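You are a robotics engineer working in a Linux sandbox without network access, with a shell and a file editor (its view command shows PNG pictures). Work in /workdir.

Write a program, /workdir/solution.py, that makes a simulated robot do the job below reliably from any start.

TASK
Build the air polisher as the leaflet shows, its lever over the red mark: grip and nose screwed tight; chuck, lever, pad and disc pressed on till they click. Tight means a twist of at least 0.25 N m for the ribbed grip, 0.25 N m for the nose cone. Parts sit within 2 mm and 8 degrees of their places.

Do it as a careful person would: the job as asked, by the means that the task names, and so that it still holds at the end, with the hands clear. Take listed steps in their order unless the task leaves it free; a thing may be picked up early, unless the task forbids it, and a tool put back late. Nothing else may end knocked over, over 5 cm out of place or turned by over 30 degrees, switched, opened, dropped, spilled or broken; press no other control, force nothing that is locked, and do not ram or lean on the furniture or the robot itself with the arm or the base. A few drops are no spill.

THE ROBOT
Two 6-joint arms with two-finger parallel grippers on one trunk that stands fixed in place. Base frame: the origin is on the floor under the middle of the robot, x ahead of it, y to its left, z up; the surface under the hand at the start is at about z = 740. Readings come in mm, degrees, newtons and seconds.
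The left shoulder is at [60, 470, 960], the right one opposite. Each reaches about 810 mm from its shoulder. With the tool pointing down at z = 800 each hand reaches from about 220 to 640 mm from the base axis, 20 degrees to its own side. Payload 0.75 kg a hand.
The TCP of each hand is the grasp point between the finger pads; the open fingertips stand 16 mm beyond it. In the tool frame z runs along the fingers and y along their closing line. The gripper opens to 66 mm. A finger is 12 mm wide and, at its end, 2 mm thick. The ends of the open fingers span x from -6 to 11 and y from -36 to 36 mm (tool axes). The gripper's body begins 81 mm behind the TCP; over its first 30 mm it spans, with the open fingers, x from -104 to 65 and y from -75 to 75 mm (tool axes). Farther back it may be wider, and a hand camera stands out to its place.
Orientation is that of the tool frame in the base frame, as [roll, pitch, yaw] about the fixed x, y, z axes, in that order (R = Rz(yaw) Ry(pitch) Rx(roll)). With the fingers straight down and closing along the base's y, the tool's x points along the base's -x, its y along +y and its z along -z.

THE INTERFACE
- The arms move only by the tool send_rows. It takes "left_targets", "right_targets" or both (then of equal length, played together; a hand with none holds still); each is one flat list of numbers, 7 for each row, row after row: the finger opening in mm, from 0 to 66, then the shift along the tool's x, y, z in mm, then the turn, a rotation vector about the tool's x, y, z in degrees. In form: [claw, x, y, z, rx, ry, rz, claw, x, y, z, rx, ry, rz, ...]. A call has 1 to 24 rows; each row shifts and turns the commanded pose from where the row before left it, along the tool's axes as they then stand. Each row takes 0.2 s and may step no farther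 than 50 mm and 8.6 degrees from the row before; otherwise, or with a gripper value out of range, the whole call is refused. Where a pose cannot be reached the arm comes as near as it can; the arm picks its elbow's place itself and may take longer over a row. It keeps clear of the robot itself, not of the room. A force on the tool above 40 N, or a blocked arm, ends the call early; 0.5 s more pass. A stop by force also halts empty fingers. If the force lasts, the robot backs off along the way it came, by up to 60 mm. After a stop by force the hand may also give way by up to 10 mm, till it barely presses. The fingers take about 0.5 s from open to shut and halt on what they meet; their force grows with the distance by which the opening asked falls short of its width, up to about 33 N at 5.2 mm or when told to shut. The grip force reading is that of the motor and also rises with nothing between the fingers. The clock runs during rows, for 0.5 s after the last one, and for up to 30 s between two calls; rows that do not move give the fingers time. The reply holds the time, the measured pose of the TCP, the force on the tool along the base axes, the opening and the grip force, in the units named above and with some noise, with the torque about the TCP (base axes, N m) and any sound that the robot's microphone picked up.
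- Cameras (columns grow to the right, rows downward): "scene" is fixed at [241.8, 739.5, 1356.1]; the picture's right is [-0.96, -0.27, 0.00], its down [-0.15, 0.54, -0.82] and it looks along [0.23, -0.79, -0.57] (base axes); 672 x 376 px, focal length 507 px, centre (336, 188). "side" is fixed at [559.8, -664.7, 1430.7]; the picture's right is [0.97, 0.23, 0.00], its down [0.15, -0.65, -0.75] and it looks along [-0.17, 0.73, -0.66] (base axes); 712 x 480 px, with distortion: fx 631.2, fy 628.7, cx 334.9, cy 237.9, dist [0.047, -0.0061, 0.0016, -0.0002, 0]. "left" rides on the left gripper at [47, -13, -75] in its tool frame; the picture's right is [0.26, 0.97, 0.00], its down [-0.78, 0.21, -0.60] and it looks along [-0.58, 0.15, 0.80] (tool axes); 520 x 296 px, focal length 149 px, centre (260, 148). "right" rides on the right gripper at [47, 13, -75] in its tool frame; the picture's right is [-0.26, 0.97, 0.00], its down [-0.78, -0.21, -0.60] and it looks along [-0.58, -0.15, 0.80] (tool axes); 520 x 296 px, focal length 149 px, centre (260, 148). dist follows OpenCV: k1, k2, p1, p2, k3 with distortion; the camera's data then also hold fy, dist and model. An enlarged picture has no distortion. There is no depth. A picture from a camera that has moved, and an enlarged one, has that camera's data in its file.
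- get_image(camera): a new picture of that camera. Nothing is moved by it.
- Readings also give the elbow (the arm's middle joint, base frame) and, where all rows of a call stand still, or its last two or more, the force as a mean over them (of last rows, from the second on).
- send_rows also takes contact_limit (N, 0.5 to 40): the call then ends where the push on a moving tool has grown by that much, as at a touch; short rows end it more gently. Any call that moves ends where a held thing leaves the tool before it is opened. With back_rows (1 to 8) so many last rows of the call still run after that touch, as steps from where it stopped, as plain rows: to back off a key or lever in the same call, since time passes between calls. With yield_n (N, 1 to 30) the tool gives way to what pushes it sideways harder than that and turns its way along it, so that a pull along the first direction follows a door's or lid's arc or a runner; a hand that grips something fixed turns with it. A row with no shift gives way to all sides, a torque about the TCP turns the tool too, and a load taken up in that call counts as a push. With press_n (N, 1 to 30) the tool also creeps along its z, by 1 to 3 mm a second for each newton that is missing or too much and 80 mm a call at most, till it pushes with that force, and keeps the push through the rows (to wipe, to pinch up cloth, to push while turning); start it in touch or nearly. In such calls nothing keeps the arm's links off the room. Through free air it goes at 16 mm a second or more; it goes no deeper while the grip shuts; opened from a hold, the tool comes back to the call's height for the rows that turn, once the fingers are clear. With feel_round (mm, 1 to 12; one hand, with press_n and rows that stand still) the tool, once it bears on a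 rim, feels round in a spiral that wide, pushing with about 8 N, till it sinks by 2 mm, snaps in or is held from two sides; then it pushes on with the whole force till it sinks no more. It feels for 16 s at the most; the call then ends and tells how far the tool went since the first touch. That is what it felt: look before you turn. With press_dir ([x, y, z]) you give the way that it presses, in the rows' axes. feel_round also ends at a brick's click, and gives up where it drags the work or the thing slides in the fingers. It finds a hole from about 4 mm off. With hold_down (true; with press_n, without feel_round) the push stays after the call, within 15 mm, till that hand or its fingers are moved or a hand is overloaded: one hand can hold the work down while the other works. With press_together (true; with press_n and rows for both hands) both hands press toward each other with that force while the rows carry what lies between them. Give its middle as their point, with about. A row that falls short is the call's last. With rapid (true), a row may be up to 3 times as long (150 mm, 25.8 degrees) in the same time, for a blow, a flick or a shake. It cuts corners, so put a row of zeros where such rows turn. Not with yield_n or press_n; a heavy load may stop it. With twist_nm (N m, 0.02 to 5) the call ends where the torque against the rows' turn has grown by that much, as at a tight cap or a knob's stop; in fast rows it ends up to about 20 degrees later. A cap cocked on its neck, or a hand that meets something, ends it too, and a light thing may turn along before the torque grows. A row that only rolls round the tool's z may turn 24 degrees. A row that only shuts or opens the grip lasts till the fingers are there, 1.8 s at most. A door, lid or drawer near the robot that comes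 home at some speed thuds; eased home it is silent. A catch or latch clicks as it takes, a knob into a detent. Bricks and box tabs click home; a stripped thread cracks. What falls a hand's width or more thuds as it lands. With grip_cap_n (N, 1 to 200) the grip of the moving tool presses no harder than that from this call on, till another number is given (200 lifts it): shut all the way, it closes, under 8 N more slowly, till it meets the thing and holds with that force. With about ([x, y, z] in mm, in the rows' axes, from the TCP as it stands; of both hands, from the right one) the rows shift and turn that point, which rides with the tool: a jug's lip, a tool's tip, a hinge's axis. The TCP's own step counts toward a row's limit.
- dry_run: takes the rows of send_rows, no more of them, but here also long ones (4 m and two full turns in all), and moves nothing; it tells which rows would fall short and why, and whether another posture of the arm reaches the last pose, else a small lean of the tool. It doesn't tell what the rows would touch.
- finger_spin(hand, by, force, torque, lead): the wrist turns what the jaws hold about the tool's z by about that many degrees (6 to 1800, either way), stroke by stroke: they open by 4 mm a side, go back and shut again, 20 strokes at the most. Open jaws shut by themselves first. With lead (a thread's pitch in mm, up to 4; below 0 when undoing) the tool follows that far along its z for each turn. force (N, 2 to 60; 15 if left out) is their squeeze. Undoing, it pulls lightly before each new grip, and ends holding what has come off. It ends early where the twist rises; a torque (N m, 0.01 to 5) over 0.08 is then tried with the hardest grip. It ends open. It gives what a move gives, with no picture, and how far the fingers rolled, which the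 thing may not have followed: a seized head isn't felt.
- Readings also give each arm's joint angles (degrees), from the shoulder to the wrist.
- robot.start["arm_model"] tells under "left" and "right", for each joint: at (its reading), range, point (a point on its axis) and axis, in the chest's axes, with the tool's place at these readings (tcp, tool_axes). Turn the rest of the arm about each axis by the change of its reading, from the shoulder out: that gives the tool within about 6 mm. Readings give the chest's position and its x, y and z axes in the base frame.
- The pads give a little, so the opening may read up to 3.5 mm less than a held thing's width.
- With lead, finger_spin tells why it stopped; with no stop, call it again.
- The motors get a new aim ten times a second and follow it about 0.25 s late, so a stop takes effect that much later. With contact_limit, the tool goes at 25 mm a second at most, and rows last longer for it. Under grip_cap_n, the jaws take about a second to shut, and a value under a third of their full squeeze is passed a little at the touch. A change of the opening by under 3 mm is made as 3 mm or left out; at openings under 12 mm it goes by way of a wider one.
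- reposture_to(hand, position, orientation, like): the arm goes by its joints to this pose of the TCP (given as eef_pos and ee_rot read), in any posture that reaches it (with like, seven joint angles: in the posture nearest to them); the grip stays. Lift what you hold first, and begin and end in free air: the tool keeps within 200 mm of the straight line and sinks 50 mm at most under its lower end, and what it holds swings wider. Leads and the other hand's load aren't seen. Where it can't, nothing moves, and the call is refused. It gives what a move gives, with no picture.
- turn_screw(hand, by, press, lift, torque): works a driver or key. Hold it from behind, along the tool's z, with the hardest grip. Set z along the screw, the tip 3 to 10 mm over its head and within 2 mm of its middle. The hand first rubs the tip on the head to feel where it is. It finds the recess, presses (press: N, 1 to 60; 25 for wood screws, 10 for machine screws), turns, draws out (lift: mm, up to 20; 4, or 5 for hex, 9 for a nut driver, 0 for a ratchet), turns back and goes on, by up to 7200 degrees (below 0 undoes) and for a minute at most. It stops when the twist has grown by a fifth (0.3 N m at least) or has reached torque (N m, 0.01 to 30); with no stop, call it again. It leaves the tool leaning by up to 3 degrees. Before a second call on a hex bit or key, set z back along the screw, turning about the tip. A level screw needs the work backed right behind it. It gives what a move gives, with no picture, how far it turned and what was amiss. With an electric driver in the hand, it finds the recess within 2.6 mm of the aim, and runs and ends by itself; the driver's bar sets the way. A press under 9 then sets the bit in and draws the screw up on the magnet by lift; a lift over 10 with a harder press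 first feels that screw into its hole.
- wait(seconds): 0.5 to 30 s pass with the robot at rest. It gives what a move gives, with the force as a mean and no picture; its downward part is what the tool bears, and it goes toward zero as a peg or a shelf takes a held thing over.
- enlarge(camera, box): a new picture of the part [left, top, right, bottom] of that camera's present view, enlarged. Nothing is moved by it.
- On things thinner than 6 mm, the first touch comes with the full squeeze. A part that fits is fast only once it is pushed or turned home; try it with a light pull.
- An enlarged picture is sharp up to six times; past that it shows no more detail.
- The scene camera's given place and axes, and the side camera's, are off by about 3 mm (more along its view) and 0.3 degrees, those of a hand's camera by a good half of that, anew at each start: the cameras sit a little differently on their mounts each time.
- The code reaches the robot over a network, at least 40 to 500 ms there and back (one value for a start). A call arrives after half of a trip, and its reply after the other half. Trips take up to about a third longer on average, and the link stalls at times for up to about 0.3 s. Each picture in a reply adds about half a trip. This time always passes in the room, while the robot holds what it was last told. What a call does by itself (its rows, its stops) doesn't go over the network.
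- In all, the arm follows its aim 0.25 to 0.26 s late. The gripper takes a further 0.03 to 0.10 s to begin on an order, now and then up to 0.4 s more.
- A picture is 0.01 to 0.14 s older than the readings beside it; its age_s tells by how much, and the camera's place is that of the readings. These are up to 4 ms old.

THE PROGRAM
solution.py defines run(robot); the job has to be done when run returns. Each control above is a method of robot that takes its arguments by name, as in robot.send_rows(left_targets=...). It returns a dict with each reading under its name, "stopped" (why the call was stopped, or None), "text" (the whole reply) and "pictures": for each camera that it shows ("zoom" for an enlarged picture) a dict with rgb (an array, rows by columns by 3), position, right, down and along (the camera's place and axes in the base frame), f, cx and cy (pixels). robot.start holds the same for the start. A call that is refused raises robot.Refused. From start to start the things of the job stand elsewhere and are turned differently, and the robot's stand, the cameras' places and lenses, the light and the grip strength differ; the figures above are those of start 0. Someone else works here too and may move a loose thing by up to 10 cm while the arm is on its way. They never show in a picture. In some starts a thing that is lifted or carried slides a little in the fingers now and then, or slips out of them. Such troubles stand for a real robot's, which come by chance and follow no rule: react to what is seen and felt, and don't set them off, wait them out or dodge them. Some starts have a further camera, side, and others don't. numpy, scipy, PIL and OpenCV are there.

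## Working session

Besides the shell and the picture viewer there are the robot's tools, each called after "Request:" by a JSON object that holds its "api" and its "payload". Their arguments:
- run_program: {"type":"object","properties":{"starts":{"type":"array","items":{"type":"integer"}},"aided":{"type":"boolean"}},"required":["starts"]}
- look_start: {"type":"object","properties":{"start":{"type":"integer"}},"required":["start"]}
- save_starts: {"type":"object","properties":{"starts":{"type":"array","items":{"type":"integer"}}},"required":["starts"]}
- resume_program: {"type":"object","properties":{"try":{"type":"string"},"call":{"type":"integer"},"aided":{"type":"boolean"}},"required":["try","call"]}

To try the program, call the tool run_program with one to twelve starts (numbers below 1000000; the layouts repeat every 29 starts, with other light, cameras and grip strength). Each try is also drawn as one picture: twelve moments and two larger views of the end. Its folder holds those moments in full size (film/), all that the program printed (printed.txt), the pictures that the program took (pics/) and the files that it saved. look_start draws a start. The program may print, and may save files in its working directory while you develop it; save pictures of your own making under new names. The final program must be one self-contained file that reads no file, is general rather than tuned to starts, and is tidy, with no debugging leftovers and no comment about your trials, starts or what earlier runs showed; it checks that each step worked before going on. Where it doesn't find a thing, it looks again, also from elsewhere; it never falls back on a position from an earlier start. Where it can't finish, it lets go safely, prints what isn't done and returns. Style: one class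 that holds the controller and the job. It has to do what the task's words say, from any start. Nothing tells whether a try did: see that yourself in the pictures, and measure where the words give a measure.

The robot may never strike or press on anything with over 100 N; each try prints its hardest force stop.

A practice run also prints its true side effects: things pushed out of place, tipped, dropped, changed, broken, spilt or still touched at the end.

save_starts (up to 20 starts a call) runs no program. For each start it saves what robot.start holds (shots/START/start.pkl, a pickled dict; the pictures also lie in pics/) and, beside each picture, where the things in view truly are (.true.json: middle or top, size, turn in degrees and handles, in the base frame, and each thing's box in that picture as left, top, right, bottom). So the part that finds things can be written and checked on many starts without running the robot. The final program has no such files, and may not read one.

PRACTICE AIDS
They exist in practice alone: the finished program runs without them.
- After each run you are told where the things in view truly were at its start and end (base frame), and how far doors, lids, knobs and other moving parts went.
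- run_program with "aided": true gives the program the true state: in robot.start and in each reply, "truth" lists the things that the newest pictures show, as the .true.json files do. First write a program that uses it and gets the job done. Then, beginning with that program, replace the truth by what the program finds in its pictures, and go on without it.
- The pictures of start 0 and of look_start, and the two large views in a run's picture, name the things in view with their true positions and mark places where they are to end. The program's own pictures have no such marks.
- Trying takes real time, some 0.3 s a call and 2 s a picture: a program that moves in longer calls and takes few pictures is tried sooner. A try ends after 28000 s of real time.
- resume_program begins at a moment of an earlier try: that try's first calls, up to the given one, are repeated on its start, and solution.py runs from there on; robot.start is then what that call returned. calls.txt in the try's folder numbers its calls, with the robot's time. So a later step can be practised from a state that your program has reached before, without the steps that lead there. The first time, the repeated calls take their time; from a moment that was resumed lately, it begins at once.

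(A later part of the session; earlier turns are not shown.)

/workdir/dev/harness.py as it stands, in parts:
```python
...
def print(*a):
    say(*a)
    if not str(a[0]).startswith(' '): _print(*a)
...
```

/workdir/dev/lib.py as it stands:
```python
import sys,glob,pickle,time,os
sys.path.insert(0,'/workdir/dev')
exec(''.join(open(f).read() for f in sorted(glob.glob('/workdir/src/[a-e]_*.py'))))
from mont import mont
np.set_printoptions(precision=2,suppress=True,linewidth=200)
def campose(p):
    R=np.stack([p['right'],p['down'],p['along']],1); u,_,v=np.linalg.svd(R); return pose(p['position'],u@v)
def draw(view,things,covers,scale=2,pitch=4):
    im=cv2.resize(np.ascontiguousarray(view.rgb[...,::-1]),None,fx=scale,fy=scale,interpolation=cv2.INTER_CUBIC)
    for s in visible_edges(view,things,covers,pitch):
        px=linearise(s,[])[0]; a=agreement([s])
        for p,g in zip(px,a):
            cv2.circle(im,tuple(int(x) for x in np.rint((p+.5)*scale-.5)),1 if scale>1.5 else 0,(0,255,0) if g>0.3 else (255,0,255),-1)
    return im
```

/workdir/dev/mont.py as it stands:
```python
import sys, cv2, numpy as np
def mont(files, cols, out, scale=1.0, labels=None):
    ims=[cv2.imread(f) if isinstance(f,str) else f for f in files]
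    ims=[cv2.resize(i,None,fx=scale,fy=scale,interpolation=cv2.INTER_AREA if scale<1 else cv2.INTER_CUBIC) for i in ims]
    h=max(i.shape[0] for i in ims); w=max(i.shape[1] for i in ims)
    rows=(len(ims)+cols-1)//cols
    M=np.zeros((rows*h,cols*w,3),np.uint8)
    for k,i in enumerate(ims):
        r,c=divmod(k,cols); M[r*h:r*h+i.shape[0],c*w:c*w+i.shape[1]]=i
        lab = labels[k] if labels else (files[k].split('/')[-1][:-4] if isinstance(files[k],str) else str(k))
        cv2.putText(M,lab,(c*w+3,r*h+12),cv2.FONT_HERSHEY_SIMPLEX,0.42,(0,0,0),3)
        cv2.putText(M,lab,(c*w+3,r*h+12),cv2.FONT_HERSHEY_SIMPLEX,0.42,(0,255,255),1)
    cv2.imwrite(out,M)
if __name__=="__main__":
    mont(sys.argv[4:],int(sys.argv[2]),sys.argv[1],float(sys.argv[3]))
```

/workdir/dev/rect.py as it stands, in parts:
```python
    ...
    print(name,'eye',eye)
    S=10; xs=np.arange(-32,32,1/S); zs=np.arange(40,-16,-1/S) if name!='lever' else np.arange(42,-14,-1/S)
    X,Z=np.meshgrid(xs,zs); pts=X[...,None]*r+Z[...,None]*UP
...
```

View /workdir/dev/m1.png

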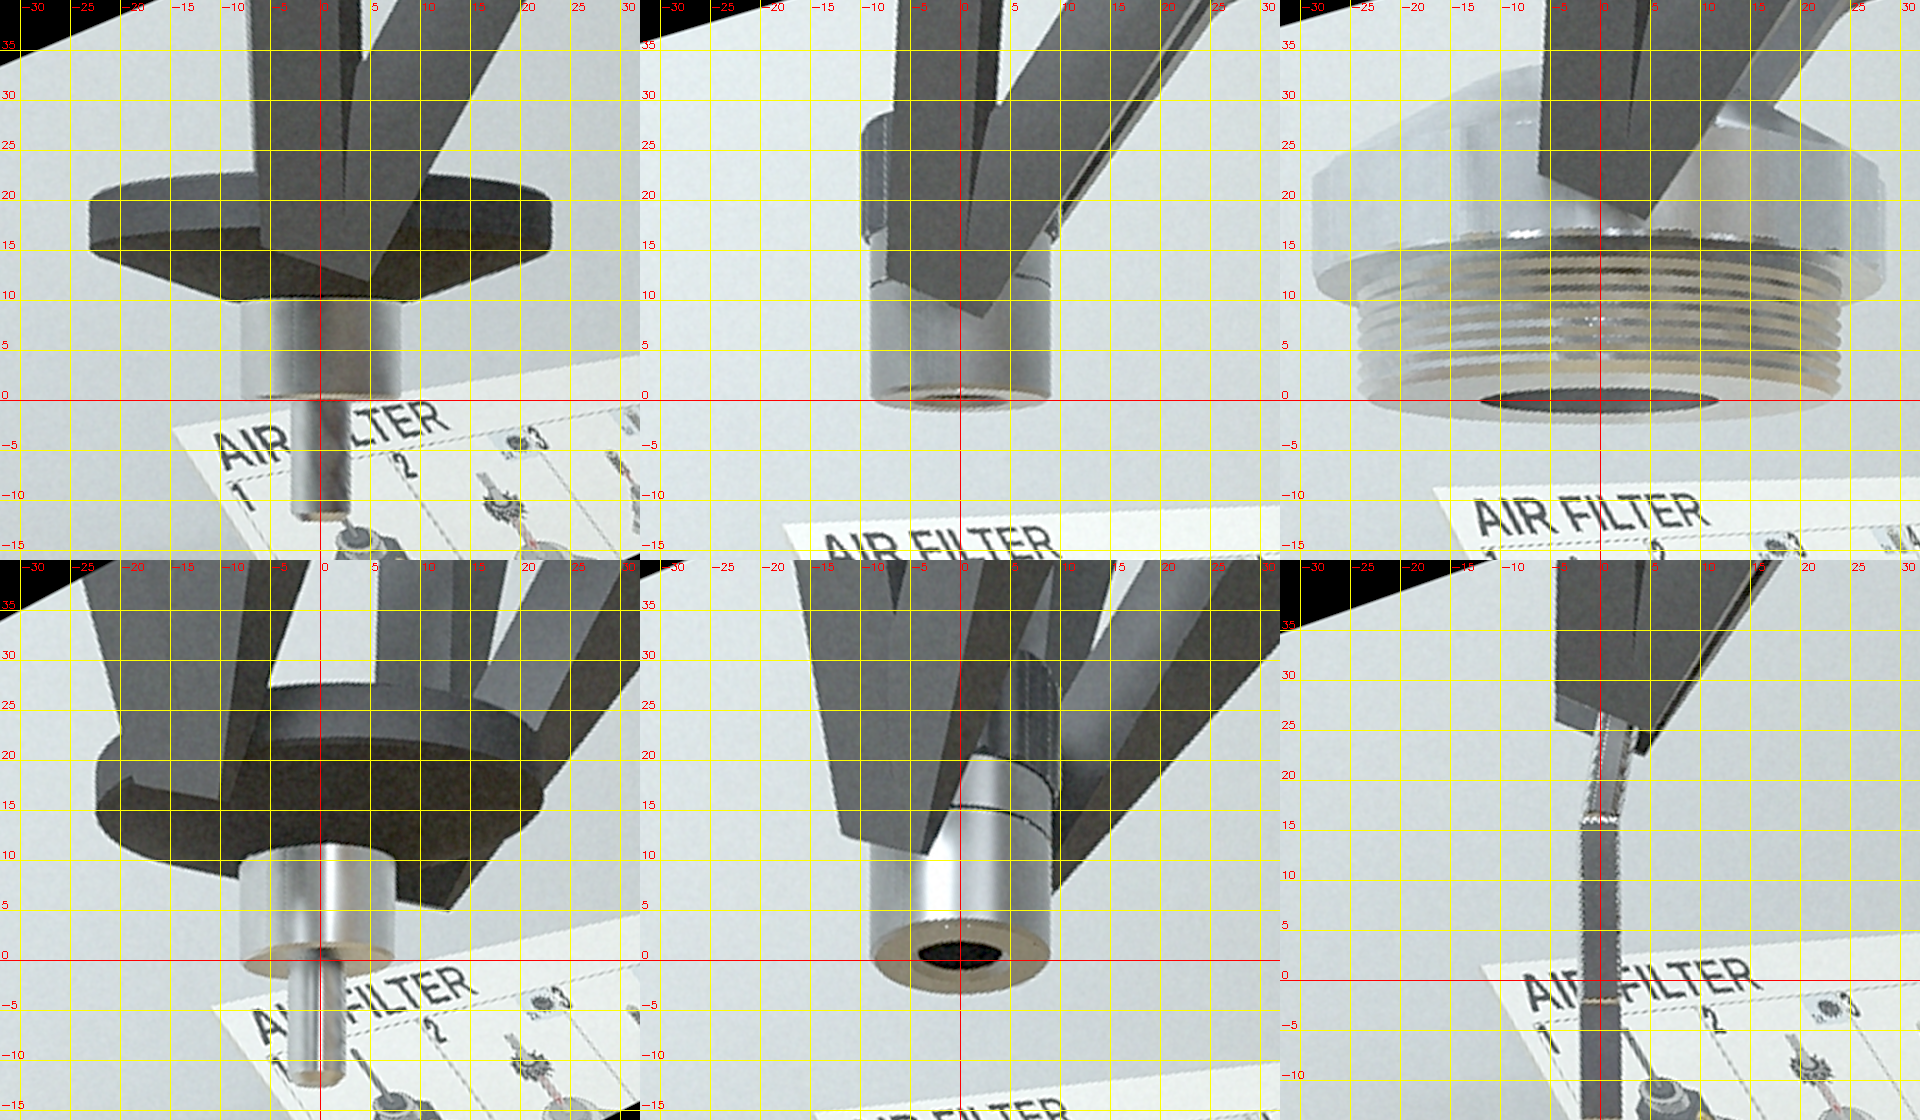

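```bash
cd /workdir; python - <<'EOF'
import json,glob
for f in sorted(glob.glob('shots/[0-3]/pics/*scene*.true.json')):
    d=json.load(open(f))
    d=d if isinstance(d,list) else d.get('things',d)
    for t in d:
        if any(k in t['name'] for k in ('nose','lever','disc','chuck','pad','grip')): print(f[6:8],t['name'],t['size'],t.get('foot_top_z'),t.get('centre'))
EOF
sed -i "s/zs=np.arange(40,-16,-1\/S) if name!='lever' else np.arange(42,-14,-1\/S)/zs=np.arange(38,-18,-1\/S)/" dev/rect.py
o=runs/026_start0/ov; python dev/rect.py $o/0866.pkl:lever $o/0868.pkl:lever $o/0897.pkl:nose; cat dev/e8.py | head -30; grep -n "steer\|settle" runs/026_start0/log.txt | cut -c1-260 | sed -n 18,48p
```

```text
0/ ribbed grip [57.0, 57.0, 76.0] [756.0, 832.0] [480.0, -263.0, 794.0]
0/ nose cone [57.0, 57.0, 30.0] [756.0, 786.0] [422.0, -163.0, 771.0]
1/ ribbed grip [57.0, 57.0, 76.0] [756.0, 832.0] [589.0, -260.0, 794.0]
1/ nose cone [57.0, 57.0, 30.0] [756.0, 786.0] [511.0, -175.0, 771.0]
2/ ribbed grip [57.0, 57.0, 76.0] [756.0, 832.0] [573.0, -307.0, 794.0]
2/ nose cone [57.0, 57.0, 30.0] [756.0, 786.0] [530.0, -200.0, 771.0]
3/ ribbed grip [57.0, 57.0, 76.0] [756.0, 832.0] [492.0, -321.0, 794.0]
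3/ nose cone [57.0, 57.0, 30.0] [756.0, 786.0] [477.0, -206.0, 771.0]
lever eye [  1.43949847 196.22827299 -10.27773621]
lever eye [-98.80656913 154.31708621 -49.5792455 ]
nose eye [-145.51209753  104.21915149  -67.49044715]
def AFTER(job):
    arm=job.arms['left']; R=job.robot; log=[]
    T=pose((480,20,880),leaning(-47*DEG,30*DEG))
    job.travel(arm,T); R.wait(seconds=10)
    def go(tag,d):
        job.send(arm,[arm.aim@step_of(np.r_[d[:3],np.array(d[3:])*DEG])])
        p=R.enlarge(camera='left',box=[200,100,300,160])['pictures']['zoom']
        log.append((tag,arm.aim,picture_pose(p)@inverse(arm.mount),{k:v for k,v in job.reply.items() if k!='pictures'}))
    for k in range(24): go(0,[0,0,0,0,0,.1])
    for k in range(24): go(0,[0,0,0,0,0,-.1])
    for k in range(20): go(1,[0,0,0,0,.1,0])
    for k in range(20): go(1,[0,0,0,0,-.1,0])
    for k in range(20): go(2,[0,.3,0,0,0,0])
    for k in range(20): go(2,[0,-.3,0,0,0,0])
    pickle.dump((arm.chain,log),open('log.pkl','wb'))
44:        steer #814 r [ 0.23 -1.89  0.13] -> [-0.98 -1.25 -2.6 ] mv [ 0.17  0.4   0.03 -0.3 ] lag [ 0.11  1.95  0.26 -0.36] band [-0.26 -0.69 -0.11] [1.94 0.29 0.4 ]
45:        steer #815 r [-0.98 -1.25 -2.6 ] -> [-1.28 -1.06 -2.79] mv [ 0.06  0.04 -0.02  0.03] lag [-0.05  1.75  0.17 -0.22] band [-0.26 -0.69 -0.13] [1.94 0.29 0.39]
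46:        steer #816 r [-1.28 -1.06 -2.79] -> [-1.08 -1.38 -2.89] mv [-0.05  0.02 -0.02  0.03] lag [-0.3   1.72  0.14 -0.32] band [-0.27 -0.67 -0.17] [1.94 0.3  0.36]
47:        steer #817 r [-1.08 -1.38 -2.89] -> [-1.08 -1.38 -2.89] mv [0. 0. 0. 0.] lag [-0.2   1.73  0.04 -0.21] band [-0.27 -0.67 -0.17] [1.94 0.31 0.36]
48:        steer #818 r [-1.08 -1.38 -2.89] -> [-0.79 -1.48 -2.99] mv [-0.05  0.03 -0.02 -0.02] lag [-0.23  1.7   0.12 -0.26] band [-0.27 -0.67 -0.18] [1.94 0.31 0.35]
49:        steer #819 r [-0.79 -1.48 -2.99] -> [-0.79 -1.48 -2.99] mv [0. 0. 0. 0.] lag [-0.22  1.76  0.1  -0.29] band [-0.27 -0.66 -0.19] [1.94 0.31 0.34]
50:        steer #820 r [-0.79 -1.48 -2.99] -> [-0.69 -1.48 -3.09] mv [-0.01  0.02 -0.01 -0.01] lag [-0.17  1.7   0.03 -0.17] band [-0.28 -0.66 -0.21] [1.94 0.31 0.32]
51:    settle False 8 calls [-0.69 -1.48 -3.09]
52:        steer #821 r [-0.69 -1.48 -0.09] -> [-0.22 -0.93 -1.22] mv [-0.05  0.18 -0.   -0.35] lag [-0.28  1.84  0.26 -0.3 ] band [-0.28 -0.66 -0.21] [1.94 0.32 0.32]
53:        steer #822 r [-0.22 -0.93 -1.22] -> [-0.55 -0.12 -1.36] mv [ 0.04  0.   -0.01 -0.16] lag [0.08 1.75 0.2  0.12] band [-0.28 -0.65 -0.21] [1.94 0.32 0.32]
54:        steer #823 r [-0.55 -0.12 -1.36] -> [-0.16 -0.73 -1.67] mv [-0.11  0.02  0.05 -0.07] lag [-0.24  1.69 -0.04  0.22] band [-0.28 -0.66 -0.2 ] [1.94 0.32 0.34]
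55:        steer #824 r [-0.16 -0.73 -1.67] -> [-0.16 -0.83 -1.76] mv [-0.    0.02 -0.01  0.03] lag [0.12 1.66 0.07 0.25] band [-0.28 -0.66 -0.19] [1.94 0.31 0.35]
56:        steer #825 r [-0.16 -0.83 -1.76] -> [-1.14 -0.12 -1.66] mv [ 0.19 -0.03  0.02  0.04] lag [-0.03  1.73 -0.01  0.24] band [-0.28 -0.66 -0.19] [1.94 0.32 0.35]
57:        steer #826 r [-1.14 -0.12 -1.66] -> [-0.75 -0.62 -1.76] mv [-0.09  0.01  0.02 -0.02] lag [-0.31  1.64  0.04  0.13] band [-0.28 -0.66 -0.19] [1.94 0.32 0.35]
58:        steer #827 r [-0.75 -0.62 -1.76] -> [-0.84 -0.74 -1.74] mv [ 0.02  0.02 -0.05  0.12] lag [-0.33  1.65  0.1  -0.03] band [-0.28 -0.65 -0.2 ] [1.94 0.32 0.34]
59:        steer #828 r [-0.84 -0.74 -1.74] -> [-0.84 -0.84 -1.85] mv [-0.01  0.01  0.02 -0.02] lag [-0.21  1.6   0.02  0.12] band [-0.28 -0.65 -0.19] [1.94 0.32 0.34]
60:    settle False 8 calls [-0.84 -0.84 -1.85]
62:        steer #830 r [  0.   0. -18.] -> [0.76 0.36 0.72] mv [-0.12 -2.4  -1.43  3.87] lag [-0.09  0.02 -0.24  0.73] band [-0.21 -0.65 -0.19] [1.95 0.32 0.35]
66:        steer #841 r [0.78 0.97 2.  ] -> [0.35 0.55 0.97] mv [-0.03  0.09  0.1  -0.16] lag [0.12 1.77 0.27 0.18] band [-0.25 -0.69 -0.08] [1.96 0.26 0.45]
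67:    settle True 1 calls [0.35 0.55 0.97]
68:        steer #842 r [0.35 0.55 9.  ] -> [0.12 0.04 0.25] mv [-0.05  1.36  0.07 -1.  ] lag [-0.18  2.05 -0.21  0.11] band [-0.29 -0.69 -0.08] [1.96 0.26 0.45]
69:        steer #843 r [0.12 0.04 4.73] -> [ 0.54  0.75 -0.28] mv [ 0.05  0.89 -0.1  -0.58] lag [0.1  1.98 0.05 0.06] band [-0.31 -0.69 -0.08] [1.95 0.26 0.45]
75:        steer #852 r [-1.26  0.98  5.39] -> [-0.98  0.92 -1.36] mv [ 0.11  0.64  0.45 -1.16] lag [-0.33  1.82  0.16  0.05] band [-0.73 -0.56 -0.28] [1.8  0.4  0.24]
76:        steer #853 r [-0.98  0.92 -1.36] -> [-0.21 -0.29 -2.08] mv [-0.17  0.07 -0.02 -0.01] lag [-0.33  1.66  0.23  0.03] band [-0.74 -0.54 -0.3 ] [1.8  0.41 0.21]
77:    settle True 2 calls [-0.21 -0.29 -2.08]
78:        steer #854 r [-0.21 -0.29  0.92] -> [-0.24 -0.7  -1.99] mv [-0.05  0.32  0.01 -0.22] lag [-0.24  1.64  0.22 -0.02] band [-0.76 -0.56 -0.25] [1.76 0.4  0.26]
79:        steer #855 r [-0.24 -0.7  -1.99] -> [-0.13 -0.78 -2.29] mv [ 0.    0.    0.1  -0.16] lag [-0.17  1.58  0.12  0.23] band [-0.76 -0.57 -0.22] [1.76 0.39 0.28]
80:        steer #856 r [-0.13 -0.78 -2.29] -> [-0.71 -0.66 -2.48] mv [ 0.07 -0.03  0.11 -0.04] lag [0.15 1.66 0.07 0.3 ] band [-0.76 -0.57 -0.22] [1.76 0.39 0.29]
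81:        steer #857 r [-0.71 -0.66 -2.48] -> [-1.39 -0.06 -2.58] mv [0.11 0.   0.02 0.02] lag [-0.01  1.61  0.16  0.22] band [-0.76 -0.57 -0.22] [1.76 0.39 0.29]
82:        steer #858 r [-1.39 -0.06 -2.58] -> [-1.5  -0.19 -2.88] mv [-0.    0.07 -0.1   0.16] lag [-0.31  1.55  0.28 -0.08] band [-0.76 -0.56 -0.23] [1.76 0.4  0.28]
83:        steer #859 r [-1.5  -0.19 -2.88] -> [-0.02 -0.09 -0.69] mv [-0.11  0.03 -0.61  0.67] lag [-0.31  1.71 -0.78  0.55] band [-0.76 -0.63 -0.21] [1.76 0.37 0.32]
```

View /workdir/dev/m1.png

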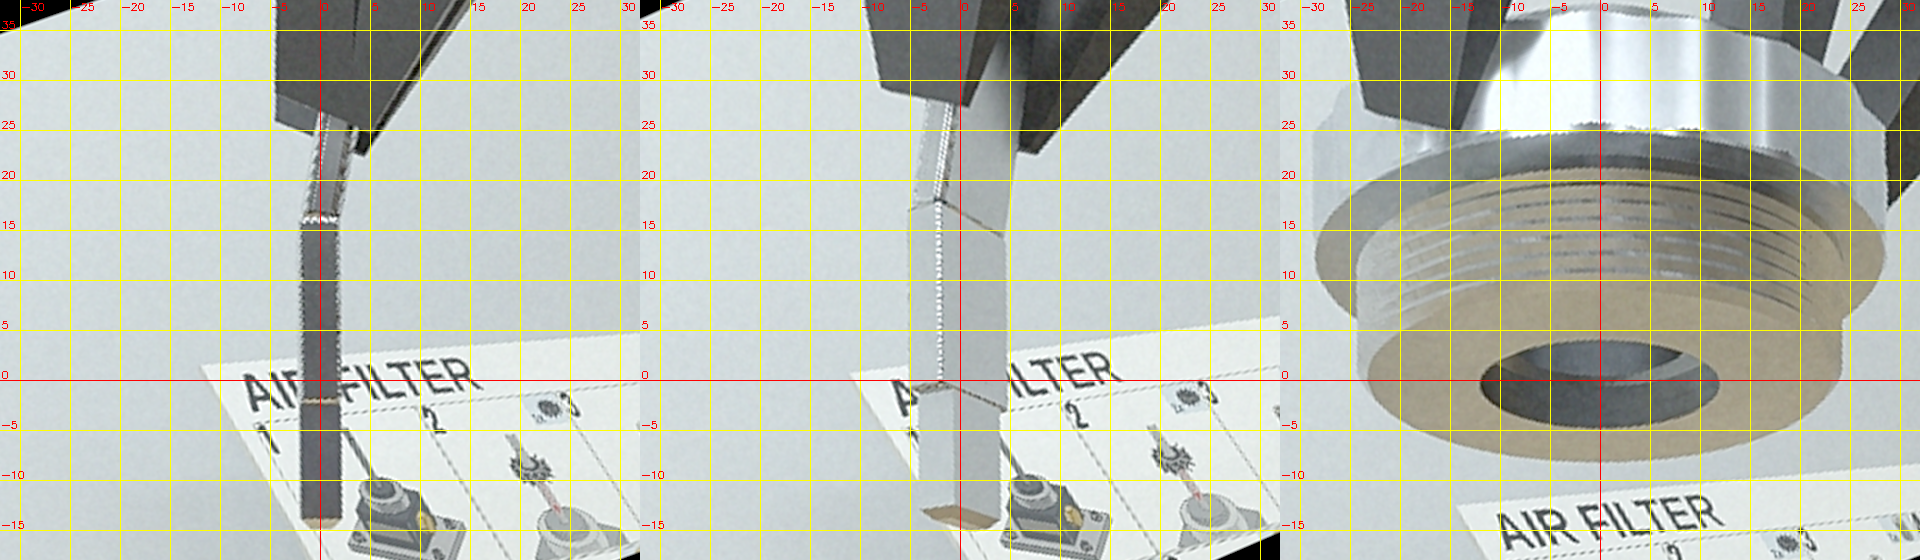

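```bash
cd /workdir; grep "fit #" runs/025_start0/log.txt | grep -i "disc" | head; cat dev/prof.py | head -60; grep -ih "sound\|thud\|click" runs/0*/log.txt runs/0*/printed.txt | cut -c1-200 | sort | uniq | head
```

```text
      fit #14 ['right'] disc n=173 0.26
      fit #17 ['right'] disc n=292 0.27
# rectify pictures onto the vertical plane through a part's axis that faces the camera, with a grid, and print circle (r,z) from near/far points
from lib import *
st,log=pickle.load(open('../runs/005_start0/log.pkl','rb'))
Z={(l[1],l[3]):l[2] for l in log if l[0]=='zoom' and l[1] in('scene','side')}
def ray(cam,n,u,v,cell):
    p=Z[cam,n]; h,w=p['rgb'].shape[:2]; r,c=divmod(cell,5)
    u=u-380*c+w//2-190+.5; v=v-370*r+h//2-185+.5
    return p['position'],p['along']+p['right']*(u-p['cx'])/p['f']+p['down']*(v-p['cy'])/p['f']
def at(k,z,uv):
    o,d=ray(k[0],k[1],*uv,k[2]); return o+d*(z-o[2])/d[2]
def near(k,c,r,uv):
    o,d=ray(k[0],k[1],*uv,k[2]); q=o[:2]-c[:2]; a=d[:2]@d[:2]; b=q@d[:2]; t=(-b-np.sqrt(b*b-a*(q@q-r*r)))/a; return round((o+d*t)[2]-756,1)
k=('side','tail',8); c=(at(k,798,(1238,510))+at(k,798,(1448,508)))/2; print(c,np.linalg.norm(at(k,798,(1238,510))-c))
print('thread top',near(k,c,23.8,(1343,584)),'thread end',near(k,c,23.8,(1345,611)),'shoulder inner',near(k,c,23.8,(1347,636)),'shoulder',near(k,c,28,(1347,648)),'bottom',near(k,c,28,(1348,692)))
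for z in (772,774,776,778): print(z-756,[ (at(k,z,uv)-c)[:2] for uv in ((1159,542),(1189,489),(1182,532),(1199,502),(1220,506),(1204,537))])
print('hole',at(k,798,(1424,525))-c)
k=('side','nose',9); c=(at(k,786,(1632,520))+at(k,786,(1762,520)))/2; print(c)
print('nose knurl top',near(k,c,28.3,(1697,655)),'bottom',near(k,c,28.3,(1697,678)),'thread bottom',near(k,c,24.5,(1697,696)),near(k,c,22,(1697,696)))
print((at(k,774,(1568,552))-at(k,774,(1829,552))))
```

```bash
cd /workdir; ls runs/025_start0/ov; grep -h "#" runs/02*/log.txt | grep -v "fit #\|steer #\|grip #" | cut -c1-220 | sed 's/#[0-9]*//' | sort | uniq -c | sort -rn | head -20; python dev/mont.py dev/m1.png 2 0.95 runs/025_start0/ov/0017.jpg runs/026_start0/ov/0884.jpg runs/026_start0/ov/0812.jpg runs/026_start0/ov/0780.jpg
```

```text
0014.jpg
0014.pkl
0017.jpg
0017.pkl
0051.jpg
0051.pkl
0054.jpg
0054.pkl
     32     stops so far: 1, the hardest at 40 N
      1     left hand out of reach, approached as far as the arm can: row 8 (row 8: the arm can't take that pose from this posture; short by 6.0 mm and 4.0 degrees)
```

View /workdir/dev/m1.png

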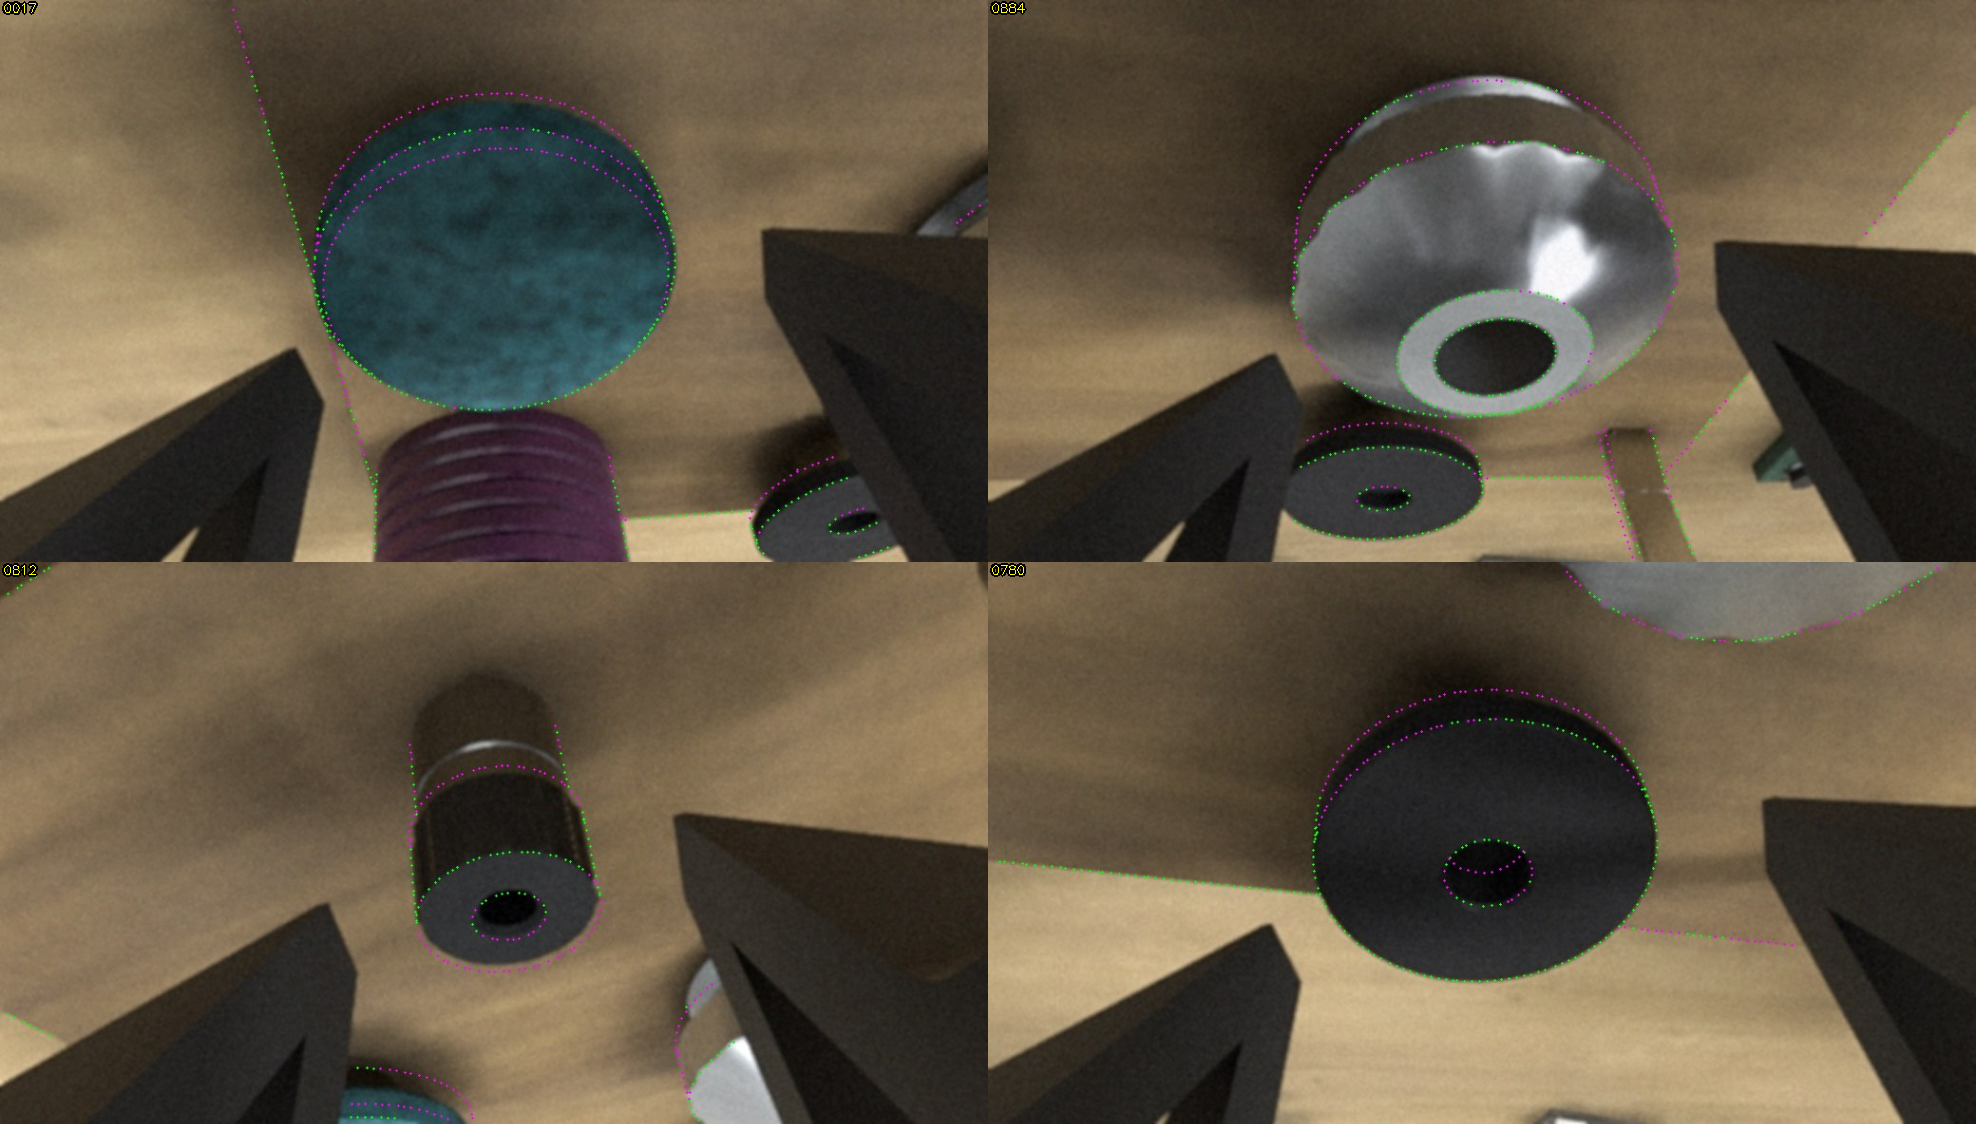

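```bash
cd /workdir; ls runs/025_start0/pics/*.png; python dev/mont.py dev/m1.png 3 1.25 $(ls runs/025_start0/pics/*zoom.png | head -6)
```

```text
runs/025_start0/pics/015_zoom.png
runs/025_start0/pics/019_zoom.png
runs/025_start0/pics/020_zoom.png
runs/025_start0/pics/022_zoom.png
runs/025_start0/pics/038_zoom.png
runs/025_start0/pics/042_zoom.png
runs/025_start0/pics/044_zoom.png
runs/025_start0/pics/047_zoom.png
runs/025_start0/pics/064_zoom.png
runs/025_start0/pics/065_zoom.png
runs/025_start0/pics/068_zoom.png
```

View /workdir/dev/m1.png

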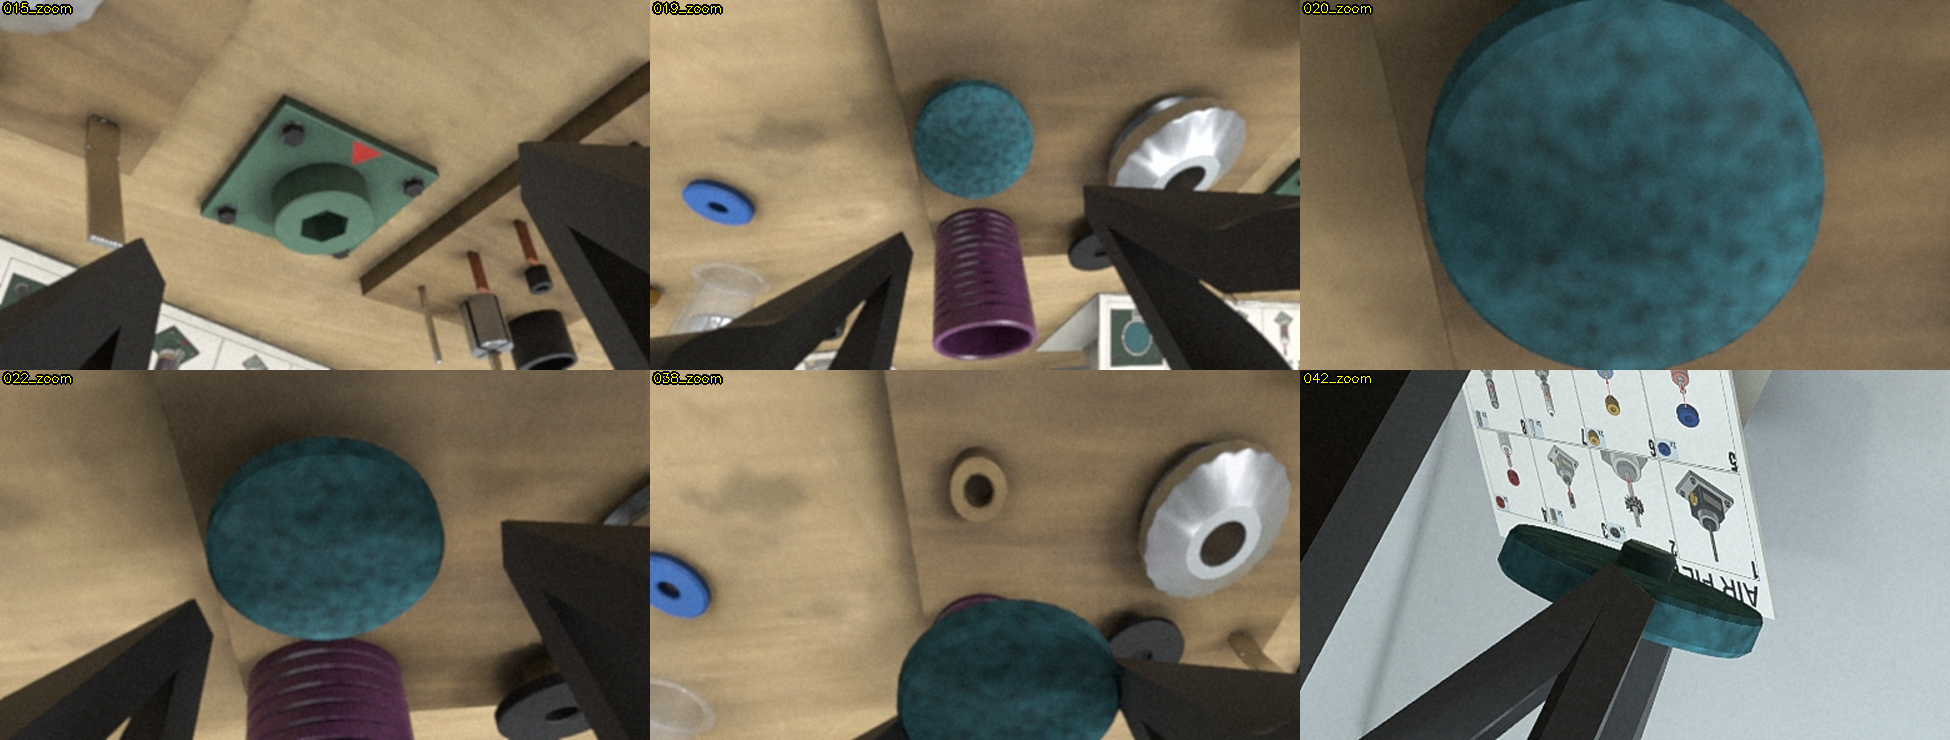

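```bash
cd /workdir; python - <<'EOF'
import cv2,numpy as np
o=[]
for n in ('042','044'):
    im=cv2.imread(f'runs/025_start0/pics/{n}_zoom.png'); im=np.uint8(255*(im/255.)**0.55)
    o.append(cv2.resize(im[70:270,130:400],None,fx=3.6,fy=3.6,interpolation=cv2.INTER_CUBIC))
cv2.imwrite('dev/m1.png',np.hstack(o))
EOF
```

```text
(no output)
```

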